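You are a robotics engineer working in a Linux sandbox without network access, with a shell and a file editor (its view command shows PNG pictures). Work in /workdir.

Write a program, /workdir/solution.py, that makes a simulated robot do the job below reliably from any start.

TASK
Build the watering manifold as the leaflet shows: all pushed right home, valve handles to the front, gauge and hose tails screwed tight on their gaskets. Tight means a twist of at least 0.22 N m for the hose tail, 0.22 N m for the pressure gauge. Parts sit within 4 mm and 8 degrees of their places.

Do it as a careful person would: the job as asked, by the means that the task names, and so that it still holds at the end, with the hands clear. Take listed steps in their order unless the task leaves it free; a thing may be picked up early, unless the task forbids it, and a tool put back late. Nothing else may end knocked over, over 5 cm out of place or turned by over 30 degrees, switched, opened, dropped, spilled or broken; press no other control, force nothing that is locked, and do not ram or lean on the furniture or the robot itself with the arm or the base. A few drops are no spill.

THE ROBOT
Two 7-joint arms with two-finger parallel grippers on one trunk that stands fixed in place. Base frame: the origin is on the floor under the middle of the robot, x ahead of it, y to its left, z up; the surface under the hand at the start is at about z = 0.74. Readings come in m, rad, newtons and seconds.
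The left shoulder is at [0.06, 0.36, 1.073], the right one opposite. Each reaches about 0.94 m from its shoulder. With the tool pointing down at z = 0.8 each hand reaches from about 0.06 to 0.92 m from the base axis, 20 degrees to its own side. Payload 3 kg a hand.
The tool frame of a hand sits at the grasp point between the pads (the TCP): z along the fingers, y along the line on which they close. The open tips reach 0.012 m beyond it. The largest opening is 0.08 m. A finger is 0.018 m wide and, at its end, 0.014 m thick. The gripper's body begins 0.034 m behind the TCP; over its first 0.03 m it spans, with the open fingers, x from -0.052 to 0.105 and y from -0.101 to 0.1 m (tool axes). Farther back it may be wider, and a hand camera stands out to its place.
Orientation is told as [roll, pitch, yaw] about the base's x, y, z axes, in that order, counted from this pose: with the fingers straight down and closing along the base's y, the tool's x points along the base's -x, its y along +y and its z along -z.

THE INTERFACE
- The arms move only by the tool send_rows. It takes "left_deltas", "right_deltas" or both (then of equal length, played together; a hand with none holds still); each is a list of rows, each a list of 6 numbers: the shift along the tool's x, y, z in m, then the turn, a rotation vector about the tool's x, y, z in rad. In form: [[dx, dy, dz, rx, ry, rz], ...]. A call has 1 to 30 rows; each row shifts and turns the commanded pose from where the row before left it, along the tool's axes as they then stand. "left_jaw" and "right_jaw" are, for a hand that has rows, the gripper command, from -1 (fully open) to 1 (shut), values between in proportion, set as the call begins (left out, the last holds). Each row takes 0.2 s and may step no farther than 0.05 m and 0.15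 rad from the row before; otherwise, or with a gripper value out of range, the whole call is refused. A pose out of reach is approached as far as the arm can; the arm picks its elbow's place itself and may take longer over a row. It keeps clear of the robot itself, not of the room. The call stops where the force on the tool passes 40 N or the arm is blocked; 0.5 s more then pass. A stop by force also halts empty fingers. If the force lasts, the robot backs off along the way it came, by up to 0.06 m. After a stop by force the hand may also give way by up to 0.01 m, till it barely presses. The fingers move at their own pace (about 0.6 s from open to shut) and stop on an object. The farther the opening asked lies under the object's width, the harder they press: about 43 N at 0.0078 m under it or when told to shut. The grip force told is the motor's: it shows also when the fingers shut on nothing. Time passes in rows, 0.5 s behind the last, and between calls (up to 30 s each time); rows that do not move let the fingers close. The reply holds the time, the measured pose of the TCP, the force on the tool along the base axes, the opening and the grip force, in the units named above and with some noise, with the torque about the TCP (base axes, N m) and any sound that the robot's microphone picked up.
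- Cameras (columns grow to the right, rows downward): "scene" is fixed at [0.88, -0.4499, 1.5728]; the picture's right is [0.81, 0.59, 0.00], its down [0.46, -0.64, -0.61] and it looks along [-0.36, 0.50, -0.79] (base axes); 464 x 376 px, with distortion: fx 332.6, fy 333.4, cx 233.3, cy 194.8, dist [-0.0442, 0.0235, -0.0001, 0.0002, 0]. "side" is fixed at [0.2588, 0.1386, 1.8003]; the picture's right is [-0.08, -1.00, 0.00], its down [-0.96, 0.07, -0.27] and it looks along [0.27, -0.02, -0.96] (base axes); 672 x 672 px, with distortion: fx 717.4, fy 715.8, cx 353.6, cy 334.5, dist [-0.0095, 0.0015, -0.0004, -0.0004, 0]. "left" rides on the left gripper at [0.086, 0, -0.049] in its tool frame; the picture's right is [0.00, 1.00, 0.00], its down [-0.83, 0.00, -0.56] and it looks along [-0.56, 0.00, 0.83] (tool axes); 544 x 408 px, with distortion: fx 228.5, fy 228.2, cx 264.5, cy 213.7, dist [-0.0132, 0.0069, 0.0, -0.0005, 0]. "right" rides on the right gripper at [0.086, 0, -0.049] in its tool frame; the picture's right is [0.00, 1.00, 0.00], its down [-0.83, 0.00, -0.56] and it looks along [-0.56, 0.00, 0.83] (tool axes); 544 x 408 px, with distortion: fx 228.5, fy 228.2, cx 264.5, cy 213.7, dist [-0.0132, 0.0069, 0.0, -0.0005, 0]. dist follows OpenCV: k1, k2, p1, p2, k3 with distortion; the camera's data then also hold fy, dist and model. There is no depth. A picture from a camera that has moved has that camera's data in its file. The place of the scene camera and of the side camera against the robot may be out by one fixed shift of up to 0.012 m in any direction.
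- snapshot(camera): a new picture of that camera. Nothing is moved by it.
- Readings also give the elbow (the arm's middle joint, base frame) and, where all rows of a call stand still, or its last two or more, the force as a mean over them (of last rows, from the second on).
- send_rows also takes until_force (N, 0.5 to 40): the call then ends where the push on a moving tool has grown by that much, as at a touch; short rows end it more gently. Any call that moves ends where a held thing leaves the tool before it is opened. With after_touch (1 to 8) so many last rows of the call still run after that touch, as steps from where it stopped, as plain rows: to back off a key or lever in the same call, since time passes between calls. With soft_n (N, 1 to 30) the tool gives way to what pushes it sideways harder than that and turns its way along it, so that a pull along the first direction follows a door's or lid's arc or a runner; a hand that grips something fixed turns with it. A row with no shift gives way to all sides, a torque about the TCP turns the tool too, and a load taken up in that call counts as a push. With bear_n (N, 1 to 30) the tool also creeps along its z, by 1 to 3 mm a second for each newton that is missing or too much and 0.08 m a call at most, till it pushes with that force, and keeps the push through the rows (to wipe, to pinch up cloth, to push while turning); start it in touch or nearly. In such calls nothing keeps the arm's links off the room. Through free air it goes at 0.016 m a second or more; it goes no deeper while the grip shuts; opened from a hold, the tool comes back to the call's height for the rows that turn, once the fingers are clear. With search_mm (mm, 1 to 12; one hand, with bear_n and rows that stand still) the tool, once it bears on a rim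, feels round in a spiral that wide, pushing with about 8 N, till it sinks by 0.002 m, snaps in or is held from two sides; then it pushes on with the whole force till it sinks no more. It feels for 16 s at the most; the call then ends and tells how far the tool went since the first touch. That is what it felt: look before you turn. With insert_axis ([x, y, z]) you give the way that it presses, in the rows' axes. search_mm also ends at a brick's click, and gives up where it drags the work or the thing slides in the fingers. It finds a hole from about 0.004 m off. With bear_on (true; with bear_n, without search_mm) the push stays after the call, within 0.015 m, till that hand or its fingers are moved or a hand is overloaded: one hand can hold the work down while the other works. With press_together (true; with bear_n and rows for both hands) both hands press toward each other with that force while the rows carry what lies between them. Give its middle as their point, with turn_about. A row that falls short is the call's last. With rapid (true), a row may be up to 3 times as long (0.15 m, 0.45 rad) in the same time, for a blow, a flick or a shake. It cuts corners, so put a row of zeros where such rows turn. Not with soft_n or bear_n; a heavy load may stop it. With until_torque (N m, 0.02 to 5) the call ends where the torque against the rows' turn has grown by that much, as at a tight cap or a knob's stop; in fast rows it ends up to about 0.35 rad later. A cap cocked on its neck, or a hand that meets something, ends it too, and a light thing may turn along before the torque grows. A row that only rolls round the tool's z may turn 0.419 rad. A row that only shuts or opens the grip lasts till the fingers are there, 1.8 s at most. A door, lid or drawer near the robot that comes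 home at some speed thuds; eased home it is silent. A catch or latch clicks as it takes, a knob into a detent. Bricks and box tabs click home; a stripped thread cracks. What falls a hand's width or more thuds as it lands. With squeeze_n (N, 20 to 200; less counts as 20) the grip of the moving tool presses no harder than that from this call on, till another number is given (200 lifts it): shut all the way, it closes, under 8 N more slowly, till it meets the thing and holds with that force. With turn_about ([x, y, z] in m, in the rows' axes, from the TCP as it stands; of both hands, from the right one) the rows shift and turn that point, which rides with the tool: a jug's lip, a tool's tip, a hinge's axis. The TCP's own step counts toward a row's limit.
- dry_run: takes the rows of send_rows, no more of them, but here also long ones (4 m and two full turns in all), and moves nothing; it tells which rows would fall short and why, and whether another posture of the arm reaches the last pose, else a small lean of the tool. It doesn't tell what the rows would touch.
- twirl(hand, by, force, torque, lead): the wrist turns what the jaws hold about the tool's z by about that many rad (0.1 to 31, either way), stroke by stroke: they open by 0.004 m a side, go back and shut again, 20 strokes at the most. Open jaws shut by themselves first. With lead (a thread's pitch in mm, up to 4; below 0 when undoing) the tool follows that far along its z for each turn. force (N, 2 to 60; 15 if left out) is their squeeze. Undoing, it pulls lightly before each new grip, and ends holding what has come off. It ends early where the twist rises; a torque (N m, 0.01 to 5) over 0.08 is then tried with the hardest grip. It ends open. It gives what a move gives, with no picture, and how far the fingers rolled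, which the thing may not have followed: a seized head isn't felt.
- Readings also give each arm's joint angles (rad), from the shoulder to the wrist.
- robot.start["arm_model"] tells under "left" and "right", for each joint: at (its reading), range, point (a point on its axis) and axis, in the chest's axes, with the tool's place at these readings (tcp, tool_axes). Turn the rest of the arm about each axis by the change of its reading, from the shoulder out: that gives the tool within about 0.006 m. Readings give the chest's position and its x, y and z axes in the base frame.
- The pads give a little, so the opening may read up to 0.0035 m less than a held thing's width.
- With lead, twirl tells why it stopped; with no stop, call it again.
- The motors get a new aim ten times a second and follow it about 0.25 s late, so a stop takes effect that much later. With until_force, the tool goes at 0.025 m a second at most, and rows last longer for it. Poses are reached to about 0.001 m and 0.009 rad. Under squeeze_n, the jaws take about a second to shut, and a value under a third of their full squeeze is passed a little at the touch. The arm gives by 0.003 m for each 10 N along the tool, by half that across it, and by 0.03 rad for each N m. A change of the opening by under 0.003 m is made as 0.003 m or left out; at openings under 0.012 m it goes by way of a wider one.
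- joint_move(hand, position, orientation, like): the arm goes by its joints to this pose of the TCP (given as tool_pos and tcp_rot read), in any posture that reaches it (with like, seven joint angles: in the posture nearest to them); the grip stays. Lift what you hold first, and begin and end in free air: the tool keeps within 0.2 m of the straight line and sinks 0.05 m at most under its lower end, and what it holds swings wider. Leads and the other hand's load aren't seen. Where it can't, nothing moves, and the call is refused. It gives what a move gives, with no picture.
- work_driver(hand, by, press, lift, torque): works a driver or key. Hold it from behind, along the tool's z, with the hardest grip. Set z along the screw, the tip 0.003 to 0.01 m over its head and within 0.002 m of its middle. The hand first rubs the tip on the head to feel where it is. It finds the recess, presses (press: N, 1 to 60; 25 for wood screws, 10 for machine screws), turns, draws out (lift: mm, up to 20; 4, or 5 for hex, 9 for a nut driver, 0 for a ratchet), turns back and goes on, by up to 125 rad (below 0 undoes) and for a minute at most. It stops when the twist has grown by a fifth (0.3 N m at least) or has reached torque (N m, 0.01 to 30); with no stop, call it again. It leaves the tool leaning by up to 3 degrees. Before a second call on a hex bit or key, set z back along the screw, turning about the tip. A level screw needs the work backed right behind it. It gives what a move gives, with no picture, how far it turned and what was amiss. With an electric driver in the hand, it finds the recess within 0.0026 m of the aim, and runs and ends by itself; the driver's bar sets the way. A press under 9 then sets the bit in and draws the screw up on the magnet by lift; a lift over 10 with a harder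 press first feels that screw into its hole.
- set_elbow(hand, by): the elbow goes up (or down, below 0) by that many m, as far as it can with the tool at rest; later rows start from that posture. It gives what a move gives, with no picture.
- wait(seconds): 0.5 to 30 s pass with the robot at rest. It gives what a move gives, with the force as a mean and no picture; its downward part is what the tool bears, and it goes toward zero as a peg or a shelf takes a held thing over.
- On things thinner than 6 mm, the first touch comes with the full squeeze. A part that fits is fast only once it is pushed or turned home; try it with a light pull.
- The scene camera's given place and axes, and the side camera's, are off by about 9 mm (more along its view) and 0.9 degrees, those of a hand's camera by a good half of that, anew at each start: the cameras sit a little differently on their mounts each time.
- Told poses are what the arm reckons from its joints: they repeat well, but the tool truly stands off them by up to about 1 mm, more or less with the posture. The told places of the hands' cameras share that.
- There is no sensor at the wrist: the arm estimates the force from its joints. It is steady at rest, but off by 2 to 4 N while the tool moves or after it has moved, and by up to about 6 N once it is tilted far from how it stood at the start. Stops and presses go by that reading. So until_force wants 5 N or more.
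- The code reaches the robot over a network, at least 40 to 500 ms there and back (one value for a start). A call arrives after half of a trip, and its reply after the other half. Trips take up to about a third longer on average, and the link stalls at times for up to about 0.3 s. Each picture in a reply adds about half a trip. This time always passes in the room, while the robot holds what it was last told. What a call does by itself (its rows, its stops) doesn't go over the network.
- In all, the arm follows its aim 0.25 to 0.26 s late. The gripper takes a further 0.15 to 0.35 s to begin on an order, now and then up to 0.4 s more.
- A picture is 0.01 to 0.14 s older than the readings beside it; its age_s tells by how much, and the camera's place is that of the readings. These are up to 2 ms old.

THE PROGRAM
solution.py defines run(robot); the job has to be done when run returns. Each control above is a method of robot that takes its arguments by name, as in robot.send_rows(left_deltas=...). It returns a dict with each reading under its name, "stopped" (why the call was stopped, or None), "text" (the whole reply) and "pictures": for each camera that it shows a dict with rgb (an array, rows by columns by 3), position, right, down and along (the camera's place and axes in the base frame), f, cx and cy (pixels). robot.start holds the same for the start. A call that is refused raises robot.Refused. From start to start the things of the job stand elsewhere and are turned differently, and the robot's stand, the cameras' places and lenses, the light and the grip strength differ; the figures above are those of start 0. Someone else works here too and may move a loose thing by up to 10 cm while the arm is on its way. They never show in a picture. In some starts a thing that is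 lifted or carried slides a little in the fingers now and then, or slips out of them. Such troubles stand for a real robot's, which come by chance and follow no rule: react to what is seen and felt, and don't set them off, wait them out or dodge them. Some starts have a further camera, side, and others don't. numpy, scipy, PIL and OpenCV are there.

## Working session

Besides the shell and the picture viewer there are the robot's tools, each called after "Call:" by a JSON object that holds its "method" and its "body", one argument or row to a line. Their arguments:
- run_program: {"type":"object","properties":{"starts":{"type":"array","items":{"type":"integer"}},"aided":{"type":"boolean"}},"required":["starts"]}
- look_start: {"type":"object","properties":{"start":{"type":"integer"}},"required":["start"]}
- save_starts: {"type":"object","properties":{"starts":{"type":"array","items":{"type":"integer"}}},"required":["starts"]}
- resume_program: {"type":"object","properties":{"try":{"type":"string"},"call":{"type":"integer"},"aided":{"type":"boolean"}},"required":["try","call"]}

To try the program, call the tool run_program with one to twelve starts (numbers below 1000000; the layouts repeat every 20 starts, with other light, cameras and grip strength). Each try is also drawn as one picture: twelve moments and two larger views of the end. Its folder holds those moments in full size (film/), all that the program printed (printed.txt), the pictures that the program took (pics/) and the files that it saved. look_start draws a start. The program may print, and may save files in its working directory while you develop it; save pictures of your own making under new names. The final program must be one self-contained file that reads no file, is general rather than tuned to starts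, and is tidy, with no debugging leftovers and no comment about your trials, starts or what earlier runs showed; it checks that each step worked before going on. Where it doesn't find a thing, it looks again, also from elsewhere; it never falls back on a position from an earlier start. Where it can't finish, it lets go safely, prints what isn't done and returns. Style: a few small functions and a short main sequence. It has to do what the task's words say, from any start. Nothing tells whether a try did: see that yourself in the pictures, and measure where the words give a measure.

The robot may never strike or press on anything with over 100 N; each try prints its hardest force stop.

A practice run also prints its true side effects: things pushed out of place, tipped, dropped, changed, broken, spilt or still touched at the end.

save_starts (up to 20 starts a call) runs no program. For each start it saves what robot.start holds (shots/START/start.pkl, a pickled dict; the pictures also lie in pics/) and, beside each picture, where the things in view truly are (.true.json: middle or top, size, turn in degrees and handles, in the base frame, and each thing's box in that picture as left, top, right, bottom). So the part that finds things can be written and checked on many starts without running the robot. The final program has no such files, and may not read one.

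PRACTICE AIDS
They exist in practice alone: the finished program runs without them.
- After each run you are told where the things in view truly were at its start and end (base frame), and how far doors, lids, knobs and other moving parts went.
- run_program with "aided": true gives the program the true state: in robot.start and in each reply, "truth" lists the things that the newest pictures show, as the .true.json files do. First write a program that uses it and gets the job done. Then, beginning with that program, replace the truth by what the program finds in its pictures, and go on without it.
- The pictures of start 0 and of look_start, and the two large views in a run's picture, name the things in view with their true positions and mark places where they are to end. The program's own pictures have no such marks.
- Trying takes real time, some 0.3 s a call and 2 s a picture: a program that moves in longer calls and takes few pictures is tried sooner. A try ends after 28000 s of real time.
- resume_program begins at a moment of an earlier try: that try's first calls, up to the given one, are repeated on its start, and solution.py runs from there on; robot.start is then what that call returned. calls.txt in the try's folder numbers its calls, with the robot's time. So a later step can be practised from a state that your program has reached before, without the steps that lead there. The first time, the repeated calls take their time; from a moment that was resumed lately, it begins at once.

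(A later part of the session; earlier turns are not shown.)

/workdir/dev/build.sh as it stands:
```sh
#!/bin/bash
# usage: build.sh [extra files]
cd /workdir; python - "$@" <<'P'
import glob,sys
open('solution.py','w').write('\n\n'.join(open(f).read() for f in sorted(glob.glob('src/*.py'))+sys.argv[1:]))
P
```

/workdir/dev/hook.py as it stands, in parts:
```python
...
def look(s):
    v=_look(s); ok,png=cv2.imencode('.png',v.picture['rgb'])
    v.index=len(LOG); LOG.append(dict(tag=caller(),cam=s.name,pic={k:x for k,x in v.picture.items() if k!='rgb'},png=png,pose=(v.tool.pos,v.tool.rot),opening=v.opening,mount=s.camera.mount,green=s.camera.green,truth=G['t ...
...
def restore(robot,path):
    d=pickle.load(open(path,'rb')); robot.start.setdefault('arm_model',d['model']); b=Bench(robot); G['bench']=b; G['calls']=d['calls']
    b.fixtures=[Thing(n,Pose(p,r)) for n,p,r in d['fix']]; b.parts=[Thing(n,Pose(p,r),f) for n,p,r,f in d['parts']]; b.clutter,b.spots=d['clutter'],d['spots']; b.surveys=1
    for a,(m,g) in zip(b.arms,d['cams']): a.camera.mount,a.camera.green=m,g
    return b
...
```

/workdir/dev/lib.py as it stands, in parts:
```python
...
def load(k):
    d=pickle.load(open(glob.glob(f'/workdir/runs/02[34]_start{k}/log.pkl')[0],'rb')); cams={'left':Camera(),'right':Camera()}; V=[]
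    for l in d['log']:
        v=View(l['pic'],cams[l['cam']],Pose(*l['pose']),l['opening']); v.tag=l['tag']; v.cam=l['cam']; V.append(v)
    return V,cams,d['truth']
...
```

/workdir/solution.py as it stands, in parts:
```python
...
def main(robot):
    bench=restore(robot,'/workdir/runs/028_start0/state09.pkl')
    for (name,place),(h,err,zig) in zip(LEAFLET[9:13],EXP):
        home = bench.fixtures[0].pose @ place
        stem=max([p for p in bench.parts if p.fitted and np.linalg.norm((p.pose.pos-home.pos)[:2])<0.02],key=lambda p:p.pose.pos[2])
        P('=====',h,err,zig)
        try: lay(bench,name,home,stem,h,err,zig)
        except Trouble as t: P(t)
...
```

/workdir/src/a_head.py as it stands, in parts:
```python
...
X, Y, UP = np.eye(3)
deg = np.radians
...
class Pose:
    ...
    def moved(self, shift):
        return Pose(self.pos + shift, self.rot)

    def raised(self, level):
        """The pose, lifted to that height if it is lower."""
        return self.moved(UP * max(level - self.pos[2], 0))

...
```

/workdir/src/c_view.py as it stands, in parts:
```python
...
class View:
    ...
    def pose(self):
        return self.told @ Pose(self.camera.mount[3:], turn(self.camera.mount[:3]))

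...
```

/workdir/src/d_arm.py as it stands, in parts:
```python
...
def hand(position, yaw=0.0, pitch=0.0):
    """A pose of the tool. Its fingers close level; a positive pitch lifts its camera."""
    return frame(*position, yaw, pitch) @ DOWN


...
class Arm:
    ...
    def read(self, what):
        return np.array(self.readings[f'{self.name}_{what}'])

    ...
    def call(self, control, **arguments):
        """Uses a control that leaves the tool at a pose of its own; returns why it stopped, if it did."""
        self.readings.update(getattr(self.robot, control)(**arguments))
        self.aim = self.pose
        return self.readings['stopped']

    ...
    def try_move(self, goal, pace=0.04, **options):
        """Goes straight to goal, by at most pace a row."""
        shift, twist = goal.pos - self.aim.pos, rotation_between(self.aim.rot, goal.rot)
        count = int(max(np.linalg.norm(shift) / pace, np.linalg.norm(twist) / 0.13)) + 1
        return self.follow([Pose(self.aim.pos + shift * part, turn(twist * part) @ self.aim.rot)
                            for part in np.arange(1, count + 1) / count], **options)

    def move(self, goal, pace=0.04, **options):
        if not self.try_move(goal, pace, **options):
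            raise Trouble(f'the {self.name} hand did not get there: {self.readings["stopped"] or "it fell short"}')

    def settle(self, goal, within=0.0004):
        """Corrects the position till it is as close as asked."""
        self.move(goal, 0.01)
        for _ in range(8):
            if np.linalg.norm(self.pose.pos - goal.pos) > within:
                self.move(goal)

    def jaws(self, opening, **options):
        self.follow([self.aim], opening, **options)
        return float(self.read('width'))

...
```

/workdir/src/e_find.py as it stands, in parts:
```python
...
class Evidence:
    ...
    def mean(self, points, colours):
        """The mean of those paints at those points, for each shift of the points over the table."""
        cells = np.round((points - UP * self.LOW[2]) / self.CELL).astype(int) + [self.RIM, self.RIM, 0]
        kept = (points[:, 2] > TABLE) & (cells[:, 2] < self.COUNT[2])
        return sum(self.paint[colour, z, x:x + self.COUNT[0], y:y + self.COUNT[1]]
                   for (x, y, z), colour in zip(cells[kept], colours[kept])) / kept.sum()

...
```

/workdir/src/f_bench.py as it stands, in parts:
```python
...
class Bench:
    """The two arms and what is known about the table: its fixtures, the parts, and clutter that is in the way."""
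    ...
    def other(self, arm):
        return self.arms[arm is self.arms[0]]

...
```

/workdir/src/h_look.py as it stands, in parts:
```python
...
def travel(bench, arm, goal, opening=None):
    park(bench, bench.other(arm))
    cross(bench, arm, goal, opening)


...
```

```bash
cd /workdir; for r in 006 007 008 009 010 011; do echo == $r; grep -c . runs/${r}_start0/printed.txt; head -c 900 runs/${r}_start0/printed.txt; done; tail -n 22 dev/ring2.py | cut -c1-200
```

```text
== 006
50
  fine [0.5 0.2 0.6] [-0.2  0.6 -0.4] [-0.0038 -0.0012  0.002 ]
cap t 6.3 p [ 0.4609 -0.0945  0.7584] rot [-0.003, 0.0, 0.3] F [2.7, 1.0, -0.5] T [-0.04, 0.44, -0.11] w 0.0322 43.3 stop None {}
  fine [0.9 0.5 0.4] [-0.2 -0.3 -0.9] [ 0.0009 -0.0011  0.006 ]
  fine [-0.7  0.  -0.7] [-0.2  0.5  0.3] [-0.0016  0.0013  0.0047]
tilted t 23.2 p [ 0.4205 -0.3298  0.7585] rot [-0.005, 0.876, 2.791] F [0.8, 0.5, -2.3] T [-0.14, 0.22, -0.31] w 0.0325 43.0 stop None {}
  fine [ 0.5 -0.6  0.1] [-0.2 -0.4 -0.4] [0.0019 0.     0.0002]
   TRUTH grey stop end [0.616, -0.139, 0.777] -2.0 90
search t 35.7 p [ 0.6186 -0.1129  0.7742] rot [-0.004, -0.698, 1.576] F [0.8, -0.8, -0.4] T [0.27, 0.3, -0.15] w 0.0325 43.4 stop stopped in row 5 (right hand): it sank and bears again, or is held from two sides; the commanded pose is now the measured one {'the right tool went since the first touch': [0.0015, 0.022, -== 007
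55
regrip t 180.5 p [ 0.6181 -0.0431  0.8565] rot [0.002, -0.005, 0.007] F [0.2, 0.4, -0.6] T [0.01, 0.07, 0.04] w 0.0257 42.3  
pull t 181.2 p [ 0.6183 -0.0429  0.8579] rot [0.0, -0.005, 0.007] F [-0.1, 0.8, -0.9] T [-0.06, 0.03, -0.04] w 0.0257 42.9  
pull t 182.0 p [ 0.6183 -0.043   0.8601] rot [0.002, -0.005, 0.007] F [0.4, 0.5, -1.9] T [-0.04, 0.09, -0.07] w 0.0257 43.1  
pull t 182.7 p [ 0.6182 -0.0427  0.8612] rot [0.0, -0.005, 0.007] F [0.3, 0.8, -2.5] T [-0.08, 0.06, -0.11] w 0.0257 42.8  
   TRUTH white riser [0.618, -0.042, 0.835] -22.0 0
back t 183.6 p [ 0.618  -0.0429  0.8572] rot [0.0, -0.007, 0.007] F [0.3, 1.1, -1.5] T [-0.15, 0.08, 0.07] w 0.0257 42.8  
   TRUTH white riser [0.618, -0.043, 0.83] -22.0 0
   TRUTH red outlet valve [0.756, 0.37, 0.778] -83.0 0
valve t 195.4 p [0.7661 0.3715 0.7895] rot [0.0, 0.0, 0.124] F [0.4, -0.2, 0.4] T [0.12, 0.09, 0.0] w 0.0397 42.8  
  == 008
55
regrip t 334.1 p [ 0.618  -0.0435  0.8683] rot [0.002, 0.002, 1.578] F [0.3, 2.7, 0.3] T [-0.08, 0.23, -0.24] w 0.0366 42.2  
push 0.014 t 336.7 p [ 0.619  -0.043   0.8682] rot [0.005, -0.003, 1.579] F [-8.1, -2.8, 25.2] T [-0.07, 0.59, -0.15] w 0.0366 43.2  
   TRUTH threaded adaptor [0.618, -0.042, 0.866] 0.0 0
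   TRUTH white riser [0.618, -0.042, 0.83] -20.0 0
unload t 337.7 p [ 0.6177 -0.0436  0.8689] rot [0.002, 0.002, 1.578] F [0.4, 2.5, 0.0] T [-0.02, 0.24, -0.23] w 0.0366 42.8  
pull t 338.5 p [ 0.6179 -0.0435  0.8715] rot [0.002, 0.002, 1.578] F [0.7, 2.6, -0.1] T [-0.08, 0.3, -0.2] w 0.0366 43.5  
   TRUTH threaded adaptor [0.617, -0.042, 0.869] 0.0 1
   TRUTH white riser [0.618, -0.042, 0.83] -20.0 1
push 0.016 t 342.0 p [ 0.619  -0.0431  0.8681] rot [0.002, -0.003, 1.578] F [-7.0, -3.2, 29.2] T [0.03, 0.7, -0.14] w 0.0366 43.2  
   TRUTH threaded adaptor [0.618, -0.042, 0.866== 009
52
ring t 339.8 p [0.5159 0.1808 0.7689] rot [0.005, 0.004, 0.0] F [0.2, 0.1, 0.1] T [0.02, -0.02, 0.07] w 0.0335 12.0  
GO [0.516 0.181 0.809] t 340.6 p [0.5152 0.1816 0.8091] rot [0.004, 0.002, 0.0] F [0.5, 0.0, -2.4] T [0.07, 0.01, 0.01] w 0.0307 0.0 stopped in row 2 (left hand): the held thing left the tool [sync] 
lifted t 340.6 p [0.5152 0.1816 0.8091] rot [0.004, 0.002, 0.0] F [0.5, 0.0, -2.4] T [0.07, 0.01, 0.01] w 0.0307 0.0 stopped in row 2 (left hand): the held thing left the tool [sync] 
   TRUTH black gasket [0.518, 0.177, 0.761] -98.0 15
   TRUTH black gasket [0.519, 0.177, 0.761] -98.0 16
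step t 346.5 p [0.6183 0.2423 0.9276] rot [-0.002, 0.0, -0.002] F [1.2, -0.1, 0.9] T [0.07, 0.05, 0.12] w 0.0307 0.0  
step t 347.3 p [0.6178 0.2425 0.9255] rot [-0.002, 0.0, -0.002] F [1.1, 0.2, 1.2] T [0.01, 0.11, 0.14] w 0.0307 0.0  
step t 348.0 p [0.618  0.2426 0.922 ] rot [-0.002, 0.0,== 010
52
ring 0.7712 0.031 t 339.6 p [0.5163 0.1814 0.7712] rot [0.004, 0.004, 0.0] F [-0.1, -0.3, -0.3] T [0.06, -0.2, 0.03] w 0.0335 11.9  
   TRUTH black gasket [0.516, 0.182, 0.761] -94.0 1
up t 340.7 p [0.516  0.1812 0.7724] rot [0.004, 0.004, 0.0] F [0.1, 0.4, -1.5] T [0.0, -0.13, 0.01] w 0.0329 8.2  
   TRUTH black gasket [0.516, 0.182, 0.762] -93.0 1
up t 341.6 p [0.5162 0.1814 0.7746] rot [0.005, 0.004, 0.0] F [-0.1, 1.1, -1.8] T [-0.12, -0.1, -0.05] w 0.031 0.8 stopped in row 2 (left hand): the held thing left the tool [sync] 
   TRUTH black gasket [0.516, 0.182, 0.762] -90.0 3
up t 342.7 p [0.5161 0.1814 0.7766] rot [0.005, 0.004, 0.0] F [-0.3, 1.1, -1.3] T [-0.1, -0.07, -0.04] w 0.0307 0.2  
   TRUTH black gasket [0.516, 0.182, 0.761] -90.0 0
lifted t 344.3 p [0.5157 0.1809 0.8113] rot [0.005, 0.004, 0.0] F [1.0, 1.1, -2.7] T [-0.08, -0.05, -0.01] w 0.0307 0.1  
   TRUTH black gasket == 011
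59
GO [0.516 0.181 0.767] t 8.8 p [0.5157 0.1811 0.7759] rot [0.005, 0.0, 0.0] F [0.9, -0.2, 1.9] T [0.21, 0.15, -0.11] w 0.044 0.0 stopped in row 1 (left hand): the force on the tool passed its limit at 40 N (the readings are from after the stop) [sync] 
ring 0.767 0.0325 t 9.8 p [0.5149 0.181  0.776 ] rot [0.002, 0.007, 0.0] F [1.8, 0.5, 0.1] T [-0.02, 0.25, -0.13] w 0.0319 0.1  
   TRUTH black gasket [0.516, 0.181, 0.761] -94.0 0
up t 10.9 p [0.5154 0.1812 0.7775] rot [0.0, 0.007, 0.0] F [0.6, 0.4, -1.1] T [-0.12, 0.13, -0.11] w 0.0319 0.0  
   TRUTH black gasket [0.516, 0.181, 0.761] -94.0 0
up t 12.0 p [0.5151 0.1813 0.7794] rot [0.0, 0.007, 0.0] F [0.5, -0.7, -1.6] T [0.04, 0.08, -0.12] w 0.0319 0.0  
   TRUTH black gasket [0.516, 0.181, 0.761] -94.0 0
up t 13.0 p [0.5154 0.1814 0.7821] rot [0.0, 0.007, 0.0] F [0.9, -0.2, -1.9] T [0.04, 0.13, -0.18] w 0.0319 0.1  
   TRUTH black gaske    for test in TESTS:
        while k<4:
            L.go(np.r_[G[k],0.86],R,jaw=0.044)
            T=[t for t in rings('left') if np.linalg.norm(np.array(t['centre'][:2])-G[k])<0.015 and t['centre'][2]<0.7615 and t['centre'][2]>0.76 and t['tilt']<3]
            if T: break
            k+=1
        if k==4: break
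        z,w,rows,w2,step=test[:5]
        c=np.r_[T[0]['centre'][:2],z]
        L.go(c+UP*0.02,R); L.go(c,R,step=0.005); L.go(c,R)
        L.jaw(w); out=[str(test),rel('shut')[0]]
        L.send([[0,0,-d,0,0,0] for d in rows],**(test[5] if len(test)>5 else {})); s,d=rel('up'); out.append(s)
        if d is not None and np.linalg.norm(d)<0.02 and L.p[2]+d[2]>0.765:
            if w2: L.jaw(w2); out.append(rel('w2')[0])
            L.go(c+UP*0.2,step=step); out.append(rel('hi')[0])
            L.go(c+UP*0.2+[0.1,0,0],rot(yaw+0.5),step=step); L.go(c+UP*0.05,R,step=step); s,d=rel('back'); out.append(s)
            if d is not None and np.linalg.norm(d)<0.02:
                q=np.r_[c[:2],0.7625]-d; L.go(q+UP*0.01,R,step=0.01); L.go(q,R,step=0.004)
                L.jaw(0.044); out.append(rel('rel')[0])
        print(k,' '.join(out))
        L.jaw(0.044); L.go(c+UP*0.1)
    save()
```

```bash
cd /workdir; for r in 012_start13 013_start13 014_start13 015_start0 015_start4 016_start4; do echo == $r; grep -v "^ *TRUTH\|^up t\|^GO" runs/${r}/printed.txt | cut -c1-250 | head -c 1900; done
```

```text
== 012_start13
ring 0.764 0.031 t 18.2 p [0.4379 0.1488 0.7641] rot [0.004, 0.004, 0.035] F [0.4, -1.5, -0.6] T [0.3, 0.05, 0.12] w 0.0333 12.4  
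ring 0.764 0.0325 t 35.5 p [0.441  0.0832 0.7634] rot [-0.001, -0.002, 0.036] F [0.2, -0.1, -0.6] T [0.12, -0.1, 0.06] w 0.0336 4.6  
carried t 46.3 p [0.3305 0.2503 0.86  ] rot [0.0, 0.0, 0.002] F [-0.3, -1.0, -0.1] T [0.15, -0.06, 0.19] w 0.0322 0.0  
ring 0.766 0.029 t 64.2 p [0.4428 0.0187 0.7659] rot [-0.003, 0.0, 0.042] F [0.3, -0.5, -0.4] T [-0.01, -0.04, 0.15] w 0.0333 21.9  
ring 0.764 0.0337 t 82.0 p [ 0.4449 -0.0385  0.7627] rot [0.0, 0.0, 0.035] F [0.0, 0.8, 2.2] T [0.03, 0.04, 0.07] w 0.0358 4.9  
== 013_start13
0 (0.764, 0.0325, [0.04], 0.029, 0.04) shut d=[-1  0 -4] tilt 0 sz [34 34] w 0.0336 F 5.3 | up d=[ 0  0 -6] tilt 0 sz [34 34] w 0.0328 F 3.0 STOP| w2 d=[  0   0 -43] tilt 0 sz [34 34] w 0.0260 F 0.0 STOP| hi d=[   1    1 -203] tilt 0 sz [34 34] w 0.0
0 (0.764, 0.0325, [0.04], 0.029, 0.04) shut d=[ 0  0 -3] tilt 0 sz [34 34] w 0.0336 F 5.2 | up d=[  0  -1 -11] tilt 0 sz [34 34] w 0.0325 F 1.6 STOP| w2 d=[ -1   0 -42] tilt 0 sz [34 34] w 0.0291 F 0.1 | hi d=[   0    0 -203] tilt 0 sz [34 34] w 0.02
0 (0.764, 0.033, [0.04], 0.03, 0.04) shut d=[ 1  0 -3] tilt 0 sz [34 34] w 0.0333 F 30.1 | up d=[ 3 -1 -7] tilt 0 sz [34 34] w 0.0314 F 25.0 STOP|
0 (0.764, 0.033, [0.02], 0.03, 0.04) shut d=[ 0  0 -3] tilt 0 sz [34 34] w 0.0330 F 30.5 STOP| up d=[ 0  0 -9] tilt 1 sz [34 34] w 0.0314 F 25.9 | w2 d=[  0  -1 -23] tilt 0 sz [34 34] w 0.0302 F 0.1 | hi d=[   0    1 -204] tilt 0 sz [34 34] w 0.0302 
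0 (0.764, 0.0325, [0.04], None, 0.01) shut d=[ 0 -1 -3] tilt 0 sz [34 34] w 0.0336 F 4.0 | up d=[-1 -1 -8] tilt 0 sz [34 34] w 0.0328 F 1.6 STOP| hi d=[  -1  -11 -205] tilt 32 sz [34 34] w 0.0322 F 0.2 | back d=[  0 -11 -55] tilt 32 sz [34 34] w 0.03
1 (0.764, 0.032, [0.04], None, 0.04) shut d=[ 0 -1 -3] tilt 0 sz [34 34] w 0.0336 F 9.7 | up d=[  1   1 -42] tilt 0 sz [34 34] w 0.0305 F 0.1 STOP|
1 (0.764, 0.0315, [0.04], None, 0.04) shut d=[ 0  0 -3] tilt 0 sz [34 34] w 0.0336 F 9.1 | up d=[ -1   3 -43] tilt 0 sz [34 34] w 0.0305 F 0.1 STOP|
1 (0.764, 0.0335, [0.005, 0.005, 0.005], 0.03, 0.04) shut d=[ 0  0 -3] tilt 0 sz [34 34] w 0.0342 F 1.9 | up d=[ 0 -1 -4] tilt 0 sz [34 34] w 0.0339 F 1.9 | w2 d=[  0   0 -17] tilt 0 sz [34 34] w 0.0305 F 0.0 | hi d=[  -1    1 -203] tilt 0 sz [34 34]
1 (0.764, 0.033, [0.005, 0.005, 0.005], 0.03, 0.04) shut d=[ 0  0 -3] tilt 0 sz [34 34] w 0.0330 F 30.5 STOP| up d=[  0   0 -17] tilt 0 sz [34 34] w 0.0333 F 0.0 |
1 (0.766, 0.032, [0.05], None, 0.04) == 014_start13
0 (0.764, 0.0335) shut d=[ 0  0 -3] t0 w 0.0339 F 0.0 | up d=[  0   0 -18] t0 w 0.0339 F 0.0 |
0 (0.764, 0.0338) shut d=[ 0  0 -3] t0 w 0.0339 F 0.0 | up d=[ -1   0 -18] t0 w 0.0339 F 0.0 |
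0 (0.764, 0.0341) shut d=[ 1  0 -3] t0 w 0.0339 F 0.0 | up d=[  0   0 -18] t0 w 0.0339 F 0.0 |
0 (0.764, 0.0333) shut d=[-1  0 -3] t0 w 0.0336 F 2.0 | up d=[-1  0 -6] t0 w 0.0336 F 1.1 | hi d=[-1  0 -6] t0 w 0.0339 F 2.9 | back d=[ 0  0 -7] t1 w 0.0339 F 2.3 | rel d=[-1  0 -9] t0 w 0.0437 F 0.1 |
0 (0.764, 0.0335) shut d=[ 0  0 -3] t0 w 0.0339 F 0.5 | up d=[ 0  0 -3] t0 w 0.0339 F 0.2 | hi d=[ 1  0 -2] t0 w 0.0339 F 0.2 | back d=[ 0  0 -3] t0 w 0.0339 F 0.4 | rel d=[  0   0 -10] t0 w 0.0437 F 0.0 |
0 (0.764, 0.0338) shut d=[ 0 -1 -3] t0 w 0.0339 F 0.4 | up d=[ 0 -1 -7] t0 w 0.0339 F 0.1 | hi d=[ 0  0 -6] t0 w 0.0339 F 0.1 | back d=[-1  0 -6] t1 w 0.0339 F 0.0 | rel d=[-1  0 -7] t0 w 0.0437 F 0.0 |
0 (0.7625, 0.0335) shut d=[ 0  0 -2] t0 w 0.0339 F 0.1 | up d=[ 1  0 -2] t1 w 0.0339 F 0.1 | hi d=[ 1  0 -2] t1 w 0.0339 F 0.2 | back d=[ 1  0 -1] t0 w 0.0339 F 0.3 | rel d=[ 1  0 -4] t0 w 0.0437 F 0.2 |
0 (0.7625, 0.0338) shut d=[ 0  0 -1] t0 w 0.0339 F 0.2 | up d=[ 1  0 -9] t0 w 0.0339 F 0.0 | hi d=[   0    2 -201] t0 w 0.0339 F 0.0 | back d=[  1   3 -51] t0 w 0.0339 F 0.0 |
0 (0.7625, 0.0328) shut d=[ 1  0 -2] t1 w 0.0336 F 3.4 | up d=[ 2  0 -9] t0 w 0.0328 F 0.2 STOP|
0 (0.7625, 0.0325) shut d=[ 0 -1 -2] t0 w 0.0336 F 5.9 | up d=[-1  1 -5] t1 w 0.0319 F 1.1 STOP| hi d=[  -2   -1 -201] t0 w 0.0316 F 0.1 | back d=[  0  -1 -50] t0 w 0.0316 F 0.1 |
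0 (0.767, 0.0335) shut d=[ 0 -1 -6] t0 w 0.0339 F 1.2 | up d=[ 0 -1 -6] t0 w 0.0339 F 1.5 | hi d=[ 0  0 -6] t0 w 0.0339 F 0.6 | back d=[ 0  0 -6] t0 w 0.0339 F 1.2 | rel d=[-1  0 -9] t0 w 0.0440 F 0.0 |
0 (0.767, 0.0338) shut d=[ 1  0 -6] t0 w 0.0339 F 0.5 | up d=[  1   0 -21] t0 w 0.0339 F 0.1 |
== 015_start0
== 015_start4
== 016_start4
-20 [(0.034, 16.7), (0.034, 17.3), (0.034, 16.7)]
-16 [(0.034, 17.1), (0.034, 17.1), (0.034, 17.1)]
-12 [(0.034, 17.4), (0.034, 17.5), (0.034, 17.4)]
-8 [(0.0338, 13.8), (0.0338, 14.2), (0.0338, 13.3)]
-4 [(0.0334, 13.2), (0.0334, 12.9), (0.0334, 13.4)]
0 [(0.0334, 11.4), (0.0334, 10.9), (0.0334, 11.4)]
4 [(0.0334, 14.1), (0.0334, 13.8), (0.0334, 13.4)]
8 [(0.0338, 13.8), (0.0338, 16.6), (0.0338, 16.9)]
12 [(0.034, 17.5), (0.034, 17.1), (0.034, 17.6)]
16 [(0.034, 17.5), (0.034, 17.6), (0.034, 17.0)]
20 [(0.034, 17.0), (0.034, 16.9), (0.034, 16.9)]
{'w': 0} up d [ 0  0 -5] t0 y-88 w 0.0336 F 2.5 | sq d [  0  -1 -17] t0 y-88 w 0.0135 F 0.0 | wait d [  0  -1 -17] t0 y-88 w 0.0000 F 27.8
open d [  0  -1 -17] t0 y-88 w 0.0443 F 0.1
{'w': 0.02} up d [ 0  0 -5] t0 y-87 w 0.0334 F 0.4 | sq d [  0   0 -17] t0 y-88 w 0.0203 F 0.0 | wait d [  0   0 -17] t0 y-88 w 0.0203 F 0.0
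open d [  0   0 -17] t0 y-88 w 0.0445 F 0.0
{'w': 0, 'squeeze_n': 20} up d [ 1  0 -2] t0 y-88 w 0.0338 F 1.4 | sq d [  1   0 -17] t0 y-88 w 0.0000 F 20.3 | wait d [  1   0 -17] t0 y-88 w 0.0000 F 20.7
open d [  0   0 -17] t0 y-88 w 0.0441 F 0.1
{'w': 0.026} up d [ 0  0 -4] t2 y-87 w 0.0336 F 2.1 | sq d [  0   0 -12] t0 y-88 w 0.0270 F 0.1 | wait d [  0   0 -12] t0 y-88 w 0.0249 F 2.6
open d [  0   0 -14] t0 y-88 w 0.0439 F 0.1
```

```bash
cd /workdir; cut -c1-45 runs/019_start0/printed.txt | head -34 | paste - - - ; grep -v "^ \|lift" runs/018_start0/printed.txt | cut -c1-140 | head -5; tail -n 30 dev/ring4.py | head -16| cut -c1-200; sed -n '/#285/,/#332/p' runs/030_start0/calls.txt | head -0; sed -n 286,300p runs/030_start0/calls.txt | cut -c1-200
```

```text
33.60 dt 1.7 33.8/0.0 33.8/0.1 33.8/0.0 33.8/	33.50 dt 1.0 33.8/0.1 33.8/0.0 33.8/0.1 33.8/	33.40 dt 0.9 33.8/0.1 33.8/0.1 33.8/0.0 33.8/
33.30 dt 0.9 32.9/0.0 32.9/0.2 32.9/0.1 32.9/	33.20 dt 1.2 32.9/0.0 32.9/0.0 32.9/0.1 32.9/	34.00 dt 1.2 33.8/0.0 33.8/0.1 33.8/0.1 33.8/
33.80 dt 0.9 33.8/0.1 33.8/0.0 33.8/0.1 33.8/	33.60 dt 1.2 33.8/0.0 33.8/0.1 33.8/0.1 33.8/	33.50 dt 0.9 33.8/0.1 33.8/0.1 33.8/0.0 33.8/
33.40 dt 1.2 33.8/0.0 33.8/0.1 33.8/0.1 33.8/	33.30 dt 1.3 33.8/3.6 33.8/3.7 33.8/2.9 33.8/	33.20 dt 1.0 32.9/41.3 32.9/39.8 32.9/39.8 32
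33.10 dt 1.1 33.8/3.6 33.8/3.3 33.8/3.4 33.8/	33.00 dt 1.1 33.5/4.2 33.5/4.0 33.5/4.2 33.5/	33.20 dt 0.9 32.9/40.9 32.9/40.4 32.9/40.8 32
33.40 dt 1.2 33.8/0.1 33.8/0.2 33.8/0.1 33.8/	33.60 dt 0.9 33.8/0.1 33.8/0.1 33.8/0.1 33.8/	33.80 dt 1.0 33.8/0.0 33.8/0.1 33.8/0.1 33.8/
34.00 dt 1.0 33.8/0.2 33.8/0.0 33.8/0.0 33.8/	32.00 dt 1.1 33.5/7.7 33.5/7.5 33.5/7.5 33.5/	32.00 dt 1.0 33.5/8.5 33.5/8.8 33.5/8.2 33.5/
33.10 dt 0.9 32.9/40.3 32.9/40.5 32.9/40.7 32	33.10 dt 1.0 33.8/4.0 33.8/3.5 33.8/4.0 33.8/	32.00 dt 1.1 33.5/8.3 33.5/8.0 33.5/8.2 33.5/
33.60 dt 1.0 33.8/1.4 33.8/0.8 33.8/0.9 33.8/	33.60 dt 0.9 33.8/0.1 33.8/0.2 33.8/0.6 33.8/	32.00 dt 1.1 33.5/6.8 33.5/7.4 33.5/7.8 33.5/
34.00 dt 1.0 33.8/0.8 33.8/0.6 33.8/1.2 33.8/	31.00 dt 0.9 33.5/10.5 33.5/11.1 33.5/11.0 33	32.50 dt 1.1 33.5/5.8 33.5/5.1 33.5/5.3 33.5/
32.50 dt 1.2 33.5/4.9 33.5/4.2 33.5/4.5 33.5/	0.00 dt 1.1 32.9/43.1 32.9/43.1 32.9/42.7 32.	33.60 dt 1.0 33.8/0.1 33.8/0.0 33.8/0.0 33.8/
33.60 dt 1.1 33.8/0.0 33.8/0.0 33.8/0.1 33.8/		
[(32.0, 7.3), (33.11, 40.4), (33.11, 3.8), (33.58, 0.3), (33.42, 0.6), (33.31, 3.5), (33.73, 0.4), (33.58, 0.5)]
[(32.0, 7.5), (33.15, 40.5), (33.15, 3.6), (33.58, 0.3), (33.42, 0.0), (33.2, 3.5), (33.62, 0.5), (33.49, 0.6)]
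[(32.0, 7.7), (33.18, 41.0), (33.18, 3.0), (33.51, 0.5), (33.38, 0.1), (33.18, 3.8), (33.65, 0.7), (33.56, 0.3)]
[(32.0, 7.1), (33.07, 40.3), (33.07, 3.8), (33.55, 0.4), (33.4, 0.1), (33.2, 3.1), (33.55, 0.7), (33.45, 0.4)]
[(32.0, 7.4), (33.13, 40.5), (33.13, 4.6), (33.75, 0.0), (33.53, 0.1), (33.33, 0.1), (33.13, 3.7), (33.58, 0.6)]
def run(robot):
    L=Arm(robot,'left');A=Arm(robot,'right'); Arm.last=robot.wait(seconds=0.5)
    A.go([0.45,-0.35,1.05])
    def rings(cam='left'): return [t for t in robot.snapshot(camera=cam)['truth'] if 'gasket' in t['name']]
    L.go([0.45,0.1,1.0])
    G=sorted([t['centre'][:2] for t in rings()],key=lambda c:-c[1]); yaw=np.arctan2(G[0][1]-G[3][1],G[0][0]-G[3][0])-np.pi/2
    def rel(tag=''):
        T=[t for t in L.snap(tag)['truth'] if 'gasket' in t['name']]
        t=min(T,key=lambda t:np.linalg.norm(np.array(t['centre'])-L.p)); return '%s d %s t%d y%d w %.4f F %.1f'%(tag,np.round(1000*(np.array(t['centre'])-L.p)).astype(int),t['tilt'],t['yaw'],Arm.last[
    c=np.r_[G[2],0.765]; L.go(c+UP*0.1,rot(yaw),jaw=0.044); L.go(c+UP*0.02); L.go(c,step=0.005)
    for a in np.arange(-20,21,4):
        L.go(c,rot(yaw+np.radians(a))); o=[]
        for i in range(3):
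            L.jaw(0.0315); o.append((Arm.last['left_width'],Arm.last['left_grip_force'])); L.jaw(0.040)
        print(a,o)
    L.go(c+UP*0.1,rot(yaw),jaw=0.044)
286 433.7 s send_rows
287 436.3 s send_rows
288 437.1 s send_rows
289 437.8 s send_rows
290 438.5 s send_rows
291 439.3 s send_rows
292 440.0 s send_rows
293 440.8 s send_rows
294 441.5 s send_rows
295 442.3 s send_rows
296 443.0 s send_rows
297 444.3 s send_rows
298 445.2 s send_rows
299 446.5 s send_rows
300 447.4 s send_rows
```

```bash
cd /workdir; cat > /tmp/exp.py <<'E'
def main(robot):
    bench=Bench(robot); G['bench']=bench
    def rings(arm): return [t for t in robot.snapshot(camera=arm.name)['truth'] if 'gasket' in t['name']]
    def F(arm,n=3):
        o=[]
        for i in range(n): arm.call('wait',seconds=0.5); o.append(arm.read('grip_force'))
        return np.mean(o)
    for arm in bench.arms:
        o=bench.other(arm); o.move(o.aim.raised(1.05)); o.move(hand([0.33,0.56*o.side,1.08]))
        arm.move(hand([0.48,0.1,1.0]))
        steps=[]
        for w in np.arange(0.0355,0.032,-0.0003):
            arm.jaws(0.04); steps.append('%.1f>%.1f'%(w*1000,arm.jaws(w)*1000))
        print(arm.name,*steps)
        R=sorted(rings(arm),key=lambda t:-t['centre'][1]*arm.side)[:2]; home=[np.array(t['centre']) for t in R]
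        for w,skew in itertools.product((0.0338,0.033),(0,4,8,12,15,0)):
            while home:
                arm.move(hand(home[0]+UP*0.05),opening=0.044)
                t=min(rings(arm),key=lambda t:np.linalg.norm(t['centre']-home[0]))
                if t['tilt']<3 and np.linalg.norm(t['centre']-home[0])<0.002: break
                home.pop(0)
            if not home: break
            yaw=(t['yaw']+OFF+15)%30-15+skew
            c=np.array(t['centre']); p=hand([c[0],c[1]+(0.0012 if arm.side<0 else -0.0004),0.7637],deg(yaw)); arm.move(p,0.01); arm.settle(p)
            def st(tag):
                f=F(arm); q=min(rings(arm),key=lambda t:np.linalg.norm(t['centre']-arm.pose.pos))
                return '%s F%.1f w%.1f d%d s%d t%d|'%(tag,f,arm.read('width')*1000,round((q['centre'][2]-arm.pose.pos[2])*1000),(yaw-q['yaw']-OFF+15)%30-15,q['tilt'])
            arm.jaws(w); out=[st('')]
            arm.try_move(p.moved(UP*0.007),0.001); out.append(st('up'))
            arm.call('wait',seconds=8); out.append(st('8s'))
            q=min(rings(arm),key=lambda t:np.linalg.norm(t['centre']-arm.pose.pos))
            arm.try_move(arm.pose.moved(UP*(0.7615-q['centre'][2])),0.002); arm.jaws(0.044)
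            print(arm.name[0],'%.1f'%(w*1000),skew,*out)
        arm.move(arm.aim.raised(1.0))
OFF=4
P=lambda *a:None
E
dev/build.sh dev/hook.py /tmp/exp.py; grep -n "^-\?[0-9]* \[(" runs/016_start4/printed.txt | head -1; cat runs/016_start4/*.txt | grep -o "black gasket middle[^;]*" | head -2; cat shots/4/pics/*side*.true.json | python -c "
import sys,json
for t in json.load(sys.stdin) if True else []:
    t=t if isinstance(t,dict) else {}
    if 'gasket' in t.get('name','') or 'strip' in t.get('name',''): print(t)
" | head
```

```text
1:-20 [(0.034, 16.7), (0.034, 17.3), (0.034, 16.7)]
```

```bash
cd /workdir; sed -i 's/^OFF=4/OFF=0/' /tmp/exp.py; dev/build.sh dev/hook.py /tmp/exp.py
```

```text
(no output)
```

Call:
{"method": "run_program", "body": {
  "starts": [0],
  "aided": true
}}

```text
start 0: the program ran to its end; ended at 37 s after 31 calls; force stops 0; side effects: mf pipe is still touched; picture: runs/031_start0/film.png
truly, at the start (base frame, m): white riser middle [0.524, 0.283, 0.775], turned 79.0 degrees; red outlet valve middle [0.756, 0.37, 0.778], turned -83.0 degrees; black gasket middle [0.516, 0.181, 0.761], turned -94.0 degrees; white riser middle [0.669, 0.391, 0.775], turned -35.0 degrees; blue outlet valve middle [0.533, 0.436, 0.778], turned -83.0 degrees; black gasket middle [0.512, 0.116, 0.761], turned -94.0 degrees; white riser middle [0.672, 0.279, 0.775], turned 74.0 degrees; yellow outlet valve middle [0.404, 0.283, 0.778], turned -81.0 degrees; black gasket middle [0.507, 0.051, 0.761], turned -94.0 degrees; white riser middle [0.492, 0.377, 0.775], turned -22.0 degrees; threaded adaptor middle [0.702, -0.305, 0.765], turned -90.0 degrees; black gasket middle [0.502, -0.014, 0.761], turned -94.0 degrees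; grey stop end middle [0.461, -0.094, 0.754], turned 76.0 degrees; hose tail middle [0.392, 0.045, 0.761], turned -66.0 degrees; hose tail middle [0.528, -0.115, 0.761], turned -66.0 degrees; hose tail middle [0.396, -0.062, 0.761], turned -96.0 degrees
truly, at the end (base frame, m): white riser middle [0.525, 0.282, 0.775], turned 79.0 degrees; red outlet valve middle [0.756, 0.37, 0.778], turned -83.0 degrees; black gasket middle [0.516, 0.181, 0.761], turned -94.0 degrees; white riser middle [0.669, 0.391, 0.775], turned -35.0 degrees; blue outlet valve middle [0.533, 0.436, 0.778], turned -83.0 degrees; black gasket middle [0.512, 0.116, 0.761], turned -94.0 degrees; white riser middle [0.672, 0.279, 0.775], turned 74.0 degrees; yellow outlet valve middle [0.404, 0.283, 0.778], turned -81.0 degrees; black gasket middle [0.507, 0.051, 0.761], turned -94.0 degrees; white riser middle [0.492, 0.377, 0.775], turned -22.0 degrees; threaded adaptor middle [0.702, -0.305, 0.765], turned -90.0 degrees; black gasket middle [0.502, -0.014, 0.761], turned -94.0 degrees; grey stop end middle [0.461, -0.094, 0.754], turned 76.0 degrees; hose tail middle [0.392, 0.045, 0.761], turned -66.0 degrees; hose tail middle [0.528, -0.115, 0.761], turned -66.0 degrees; hose tail middle [0.396, -0.062, 0.761], turned -96.0 degrees
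left 35.5>36.0 35.2>35.0 34.9>35.0 34.6>35.0 34.3>34.1 34.0>34.1 33.7>34.1 33.4>32.9 33.1>32.9 32.8>32.9 32.5>31.9 32.2>31.9
Traceback (most recent call last):
  File "solution.py", line 1332, in run
    try: main(Spy(robot))
         ~~~~^^^^^^^^^^^^
  File "solution.py", line 1360, in main
    c=np.array(t['centre']); p=hand([c[0],c[1]+(0.0012 if arm.side<0 else -0.0004),0.7637],deg(yaw)); arm.move(p,0.01); arm.settle(p)
                                                                                                      ~~~~~~~~^^^^^^^^
  File "solution.py", line 478, in move
    raise Trouble(f'the {self.name} hand did not get there: {self.readings["stopped"] or "it fell short"}')
<run_path>.Trouble: the left hand did not get there: it fell short
```

```bash
cd /workdir; python - <<'E'
s=open('/tmp/exp.py').read()
s=s.replace("bench=Bench(robot); G['bench']=bench","bench=restore(robot,'/workdir/runs/028_start0/state09.pkl')")
s=s.replace("o=bench.other(arm); o.move(o.aim.raised(1.05)); o.move(hand([0.33,0.56*o.side,1.08]))\n        arm.move(hand([0.48,0.1,1.0]))","travel(bench,arm,hand([0.48,0.1,1.0]))")
open('/tmp/exp.py','w').write(s)
E
dev/build.sh dev/hook.py /tmp/exp.py
```

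```text
(no output)
```

Call:
{"method": "resume_program", "body": {
  "try": "runs/028_start0",
  "call": 248,
  "aided": true
}}

```text
start 0: the program ran to its end; ended at 852 s after 410 calls; force stops 0; side effects: none; picture: runs/032_start0/film.png
truly, at the start (base frame, m): white riser middle [0.524, 0.283, 0.775], turned 79.0 degrees; red outlet valve middle [0.756, 0.37, 0.778], turned -83.0 degrees; black gasket middle [0.516, 0.181, 0.761], turned -94.0 degrees; white riser middle [0.669, 0.391, 0.775], turned -35.0 degrees; blue outlet valve middle [0.533, 0.436, 0.778], turned -83.0 degrees; black gasket middle [0.512, 0.116, 0.761], turned -94.0 degrees; white riser middle [0.672, 0.279, 0.775], turned 74.0 degrees; yellow outlet valve middle [0.404, 0.283, 0.778], turned -81.0 degrees; black gasket middle [0.507, 0.051, 0.761], turned -94.0 degrees; white riser middle [0.492, 0.377, 0.775], turned -22.0 degrees; threaded adaptor middle [0.702, -0.305, 0.765], turned -90.0 degrees; black gasket middle [0.502, -0.014, 0.761], turned -94.0 degrees; grey stop end middle [0.461, -0.094, 0.754], turned 76.0 degrees; hose tail middle [0.392, 0.045, 0.761], turned -66.0 degrees; hose tail middle [0.528, -0.115, 0.761], turned -66.0 degrees; hose tail middle [0.396, -0.062, 0.761], turned -96.0 degrees
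truly, at the end (base frame, m): white riser middle [0.618, 0.053, 0.83], turned 77.0 degrees; red outlet valve middle [0.607, 0.243, 0.879], turned -91.0 degrees; black gasket middle [0.516, 0.183, 0.761], turned -93.0 degrees; white riser middle [0.618, 0.243, 0.83], turned -64.0 degrees; blue outlet valve middle [0.607, 0.148, 0.879], turned -91.0 degrees; black gasket middle [0.512, 0.12, 0.761], turned -94.0 degrees; white riser middle [0.618, -0.042, 0.83], turned 45.0 degrees; yellow outlet valve middle [0.607, 0.053, 0.879], turned -91.0 degrees; black gasket middle [0.507, 0.055, 0.761], turned -94.0 degrees; white riser middle [0.618, 0.147, 0.83], turned -52.0 degrees; threaded adaptor middle [0.618, -0.042, 0.866], turned -60.0 degrees; black gasket middle [0.502, -0.01, 0.761], turned -91.0 degrees; grey stop end middle [0.618, -0.108, 0.776], turned 0.0 degrees; hose tail middle [0.392, 0.045, 0.761], turned -66.0 degrees; hose tail middle [0.528, -0.115, 0.761], turned -66.0 degrees; hose tail middle [0.42, -0.282, 0.761], turned -141.0 degrees
left 35.5>35.7 35.2>34.7 34.9>34.7 34.6>34.7 34.3>33.8 34.0>33.8 33.7>33.8 33.4>33.8 33.1>32.9 32.8>32.9 32.5>32.9 32.2>31.9
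l 33.8 0  F0.1 w33.8 d-3 s0 t0| up F0.1 w33.8 d-9 s0 t0| 8s F0.1 w33.8 d-9 s0 t0|
l 33.8 4  F1.9 w34.1 d-3 s4 t0| up F0.8 w34.1 d-4 s4 t0| 8s F0.9 w34.1 d-4 s4 t0|
l 33.8 8  F40.3 w33.5 d-3 s7 t0| up F40.5 w33.5 d-3 s7 t0| 8s F39.9 w33.5 d-3 s7 t0|
l 33.8 12  F5.0 w34.7 d-3 s12 t0| up F5.1 w34.7 d-6 s12 t0| 8s F5.5 w34.7 d-6 s12 t0|
l 33.8 15  F40.8 w33.8 d-3 s-15 t0| up F40.7 w33.8 d-10 s-14 t0| 8s F40.9 w33.8 d-10 s-14 t0|
l 33.8 0  F0.3 w33.8 d-3 s0 t0| up F0.4 w33.8 d-4 s-1 t0| 8s F0.3 w33.8 d-4 s-1 t0|
l 33.0 0  F4.1 w33.8 d-3 s0 t0| up F2.9 w33.5 d-7 s0 t0| 8s F3.8 w33.8 d-7 s0 t0|
l 33.0 4  F5.3 w34.1 d-3 s4 t0| up F5.5 w34.1 d-5 s4 t0| 8s F5.2 w34.1 d-5 s4 t0|
l 33.0 8  F5.6 w34.4 d-3 s8 t0| up F19.5 w34.4 d-6 s8 t0| 8s F7.8 w34.4 d-6 s8 t0|
l 33.0 12  F9.1 w34.4 d-3 s12 t0| up F6.3 w34.4 d-5 s12 t0| 8s F6.6 w34.4 d-5 s12 t0|
l 33.0 15  F5.6 w34.7 d-3 s-15 t0| up F8.1 w34.7 d-6 s-15 t0| 8s F8.5 w34.7 d-7 s-15 t0|
l 33.0 0  F4.2 w33.5 d-2 s0 t0| up F4.7 w33.8 d-5 s0 t0| 8s F5.1 w33.8 d-5 s0 t0|
right 35.5>36.0 35.2>35.0 34.9>35.0 34.6>35.0 34.3>34.1 34.0>34.1 33.7>34.1 33.4>32.9 33.1>32.9 32.8>32.9 32.5>32.9 32.2>31.9
r 33.8 0  F0.4 w34.1 d-3 s0 t0| up F0.1 w34.1 d-9 s0 t0| 8s F0.1 w34.1 d-9 s0 t0|
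r 33.8 4  F1.1 w34.1 d-3 s3 t0| up F0.6 w34.1 d-5 s4 t1| 8s F0.5 w34.1 d-5 s4 t1|
```

```bash
cd /workdir; cat > /tmp/exp.py <<'E'
def main(robot):
    bench=restore(robot,'/workdir/runs/028_start0/state09.pkl')
    def rings(arm): return [t for t in robot.snapshot(camera=arm.name)['truth'] if 'gasket' in t['name']]
    def F(arm,n=2):
        o=[]
        for i in range(n): arm.call('wait',seconds=0.5); o.append(arm.read('grip_force'))
        return np.mean(o)
    arm=bench.arms[0]
    travel(bench,arm,hand([0.48,0.1,1.0]))
    home=[np.array(t['centre']) for t in sorted(rings(arm),key=lambda t:-t['centre'][1])]
    for c0,(w,skew) in zip(home,TESTS):
            arm.move(hand(c0+UP*0.05),opening=0.044)
            t=min(rings(arm),key=lambda t:np.linalg.norm(t['centre']-c0))
            yaw=(t['yaw']+15)%30-15+skew
            c=np.array(t['centre']); p=hand([c[0],c[1]-0.0002,0.7637],deg(yaw)); arm.move(p,0.01); arm.settle(p)
            def st(tag):
                f=F(arm); R=rings(arm); q=min(R,key=lambda t:np.linalg.norm(t['centre']-arm.pose.pos))
                return '\n   %s z%.1f F%.1f w%.1f d%s s%d t%d %s Fz%.1f'%(tag,arm.pose.pos[2]*1000,f,arm.read('width')*1000,np.round((q['centre']-arm.pose.pos)*1000),(yaw-q['yaw']+15)%30-15,q['tilt'],[round(r['centre'][2]*1000) for r in R if r is not q],arm.read('wrist_force')[2])
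            arm.jaws(w); out=[st('')]
            for h in (0.004,0.008,0.014,0.03):
                ok=arm.try_move(p.moved(UP*h),0.001); out.append(st('up' if ok else 'STOP'))
            arm.call('wait',seconds=8); out.append(st('8s')); arm.look()
            print(arm.name[0],'%.1f'%(w*1000),skew,*out)
            arm.try_move(p.moved(UP*0.008),0.002); arm.jaws(0.044); arm.move(p.moved(UP*0.05))
TESTS=[(0.033,0),(0.033,12),(0,0),(0.032,0)]
P=lambda *a:None
E
dev/build.sh dev/hook.py /tmp/exp.py
```

```text
(no output)
```

Call:
{"method": "resume_program", "body": {
  "try": "runs/028_start0",
  "call": 248,
  "aided": true
}}

```text
start 0: the program ran to its end; ended at 551 s after 140 calls; force stops 0; side effects: none; picture: runs/033_start0/film.png
truly, at the start (base frame, m): white riser middle [0.524, 0.283, 0.775], turned 79.0 degrees; red outlet valve middle [0.756, 0.37, 0.778], turned -83.0 degrees; black gasket middle [0.516, 0.181, 0.761], turned -94.0 degrees; white riser middle [0.669, 0.391, 0.775], turned -35.0 degrees; blue outlet valve middle [0.533, 0.436, 0.778], turned -83.0 degrees; black gasket middle [0.512, 0.116, 0.761], turned -94.0 degrees; white riser middle [0.672, 0.279, 0.775], turned 74.0 degrees; yellow outlet valve middle [0.404, 0.283, 0.778], turned -81.0 degrees; black gasket middle [0.507, 0.051, 0.761], turned -94.0 degrees; white riser middle [0.492, 0.377, 0.775], turned -22.0 degrees; threaded adaptor middle [0.702, -0.305, 0.765], turned -90.0 degrees; black gasket middle [0.502, -0.014, 0.761], turned -94.0 degrees; grey stop end middle [0.461, -0.094, 0.754], turned 76.0 degrees; hose tail middle [0.392, 0.045, 0.761], turned -66.0 degrees; hose tail middle [0.528, -0.115, 0.761], turned -66.0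 degrees; hose tail middle [0.396, -0.062, 0.761], turned -96.0 degrees
truly, at the end (base frame, m): white riser middle [0.618, 0.053, 0.83], turned 77.0 degrees; red outlet valve middle [0.607, 0.243, 0.879], turned -91.0 degrees; black gasket middle [0.516, 0.18, 0.761], turned -93.0 degrees; white riser middle [0.618, 0.243, 0.83], turned -64.0 degrees; blue outlet valve middle [0.607, 0.148, 0.879], turned -91.0 degrees; black gasket middle [0.512, 0.118, 0.761], turned -80.0 degrees; white riser middle [0.618, -0.042, 0.83], turned 45.0 degrees; yellow outlet valve middle [0.607, 0.053, 0.879], turned -91.0 degrees; black gasket middle [0.508, 0.052, 0.761], turned -94.0 degrees; white riser middle [0.618, 0.147, 0.83], turned -52.0 degrees; threaded adaptor middle [0.618, -0.042, 0.866], turned -60.0 degrees; black gasket middle [0.502, -0.013, 0.761], turned -93.0 degrees; grey stop end middle [0.618, -0.108, 0.776], turned 0.0 degrees; hose tail middle [0.392, 0.045, 0.761], turned -66.0 degrees; hose tail middle [0.528, -0.115, 0.761], turned -66.0 degrees; hose tail middle [0.42, -0.282, 0.761], turned -141.0 degrees
l 33.0 0 
    z763.8 F3.8 w33.8 d[-0. -0. -3.] s0 t0 [761, 761, 761] Fz0.0 
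   STOP z767.5 F2.6 w33.5 d[ 0.  0. -5.] s0 t0 [761, 761, 761] Fz-1.5 
   up z771.2 F3.5 w33.8 d[ 1.  1. -6.] s0 t0 [761, 761, 761] Fz-1.7 
   up z777.7 F3.8 w33.8 d[ 1.  0. -6.] s0 t0 [761, 761, 761] Fz-2.1 
   up z792.9 F3.8 w33.8 d[ 1.  1. -6.] s0 t0 [761, 761, 761] Fz-3.2 
   8s z792.9 F4.0 w33.8 d[ 1.  1. -6.] s0 t0 [761, 761, 761] Fz-3.3
l 33.0 12 
    z763.9 F7.2 w34.4 d[-0.  1. -3.] s12 t0 [761, 761, 761] Fz-0.8 
   STOP z767.6 F8.2 w34.7 d[-1.  1. -7.] s12 t0 [761, 761, 761] Fz-2.2 
   STOP z770.3 F7.3 w34.4 d[-1.  1. -9.] s12 t0 [761, 761, 761] Fz-2.5 
   STOP z774.9 F0.0 w32.5 d[  1.   1. -14.] s0 t0 [761, 761, 761] Fz0.6 
   up z792.8 F0.2 w32.5 d[  1.   1. -32.] s0 t0 [761, 761, 761] Fz-2.3 
   8s z792.8 F0.1 w32.5 d[  1.   1. -32.] s0 t0 [761, 761, 761] Fz-2.3
l 0.0 0 
    z764.0 F43.2 w32.9 d[-1.  0. -3.] s0 t0 [761, 761, 761] Fz-1.1 
   up z767.7 F43.1 w33.2 d[ 1.  0. -7.] s0 t0 [761, 761, 761] Fz-1.8 
   up z772.4 F42.8 w23.6 d[ 0.  1. -9.] s0 t0 [761, 761, 761] Fz2.3 
   up z776.1 F42.8 w23.6 d[ 0. -0. -9.] s0 t0 [764, 764, 765] Fz-3.8 
   up z794.5 F42.7 w23.6 d[-0.  1. -8.] s0 t0 [783, 783, 783] Fz-4.5 
   8s z794.5 F43.1 w23.6 d[-0.  1. -8.] s0 t0 [783, 783, 783] Fz-4.6
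l 32.0 0 
    z763.8 F8.9 w33.5 d[ 0.  0. -3.] s0 t0 [761, 761, 761] Fz-0.6 
   STOP z766.5 F9.2 w33.5 d[ 1.  0. -5.] s0 t0 [761, 761, 761] Fz-1.3 
   STOP z769.7 F9.2 w33.5 d[ 1.  0. -9.] s0 t0 [761, 761, 761] Fz-1.8 
   STOP z771.7 F7.1 w33.5 d[  0.   1. -11.] s0 t0 [761, 761, 761] Fz-2.0 
   STOP z773.9 F25.5 w33.5 d[  0.   0. -13.] s0 t0 [761, 761, 761] Fz-1.7 
   8s z773.9 F7.9 w33.5 d[  0.   0. -13.] s0 t0 [761, 761, 761] Fz-1.5
```

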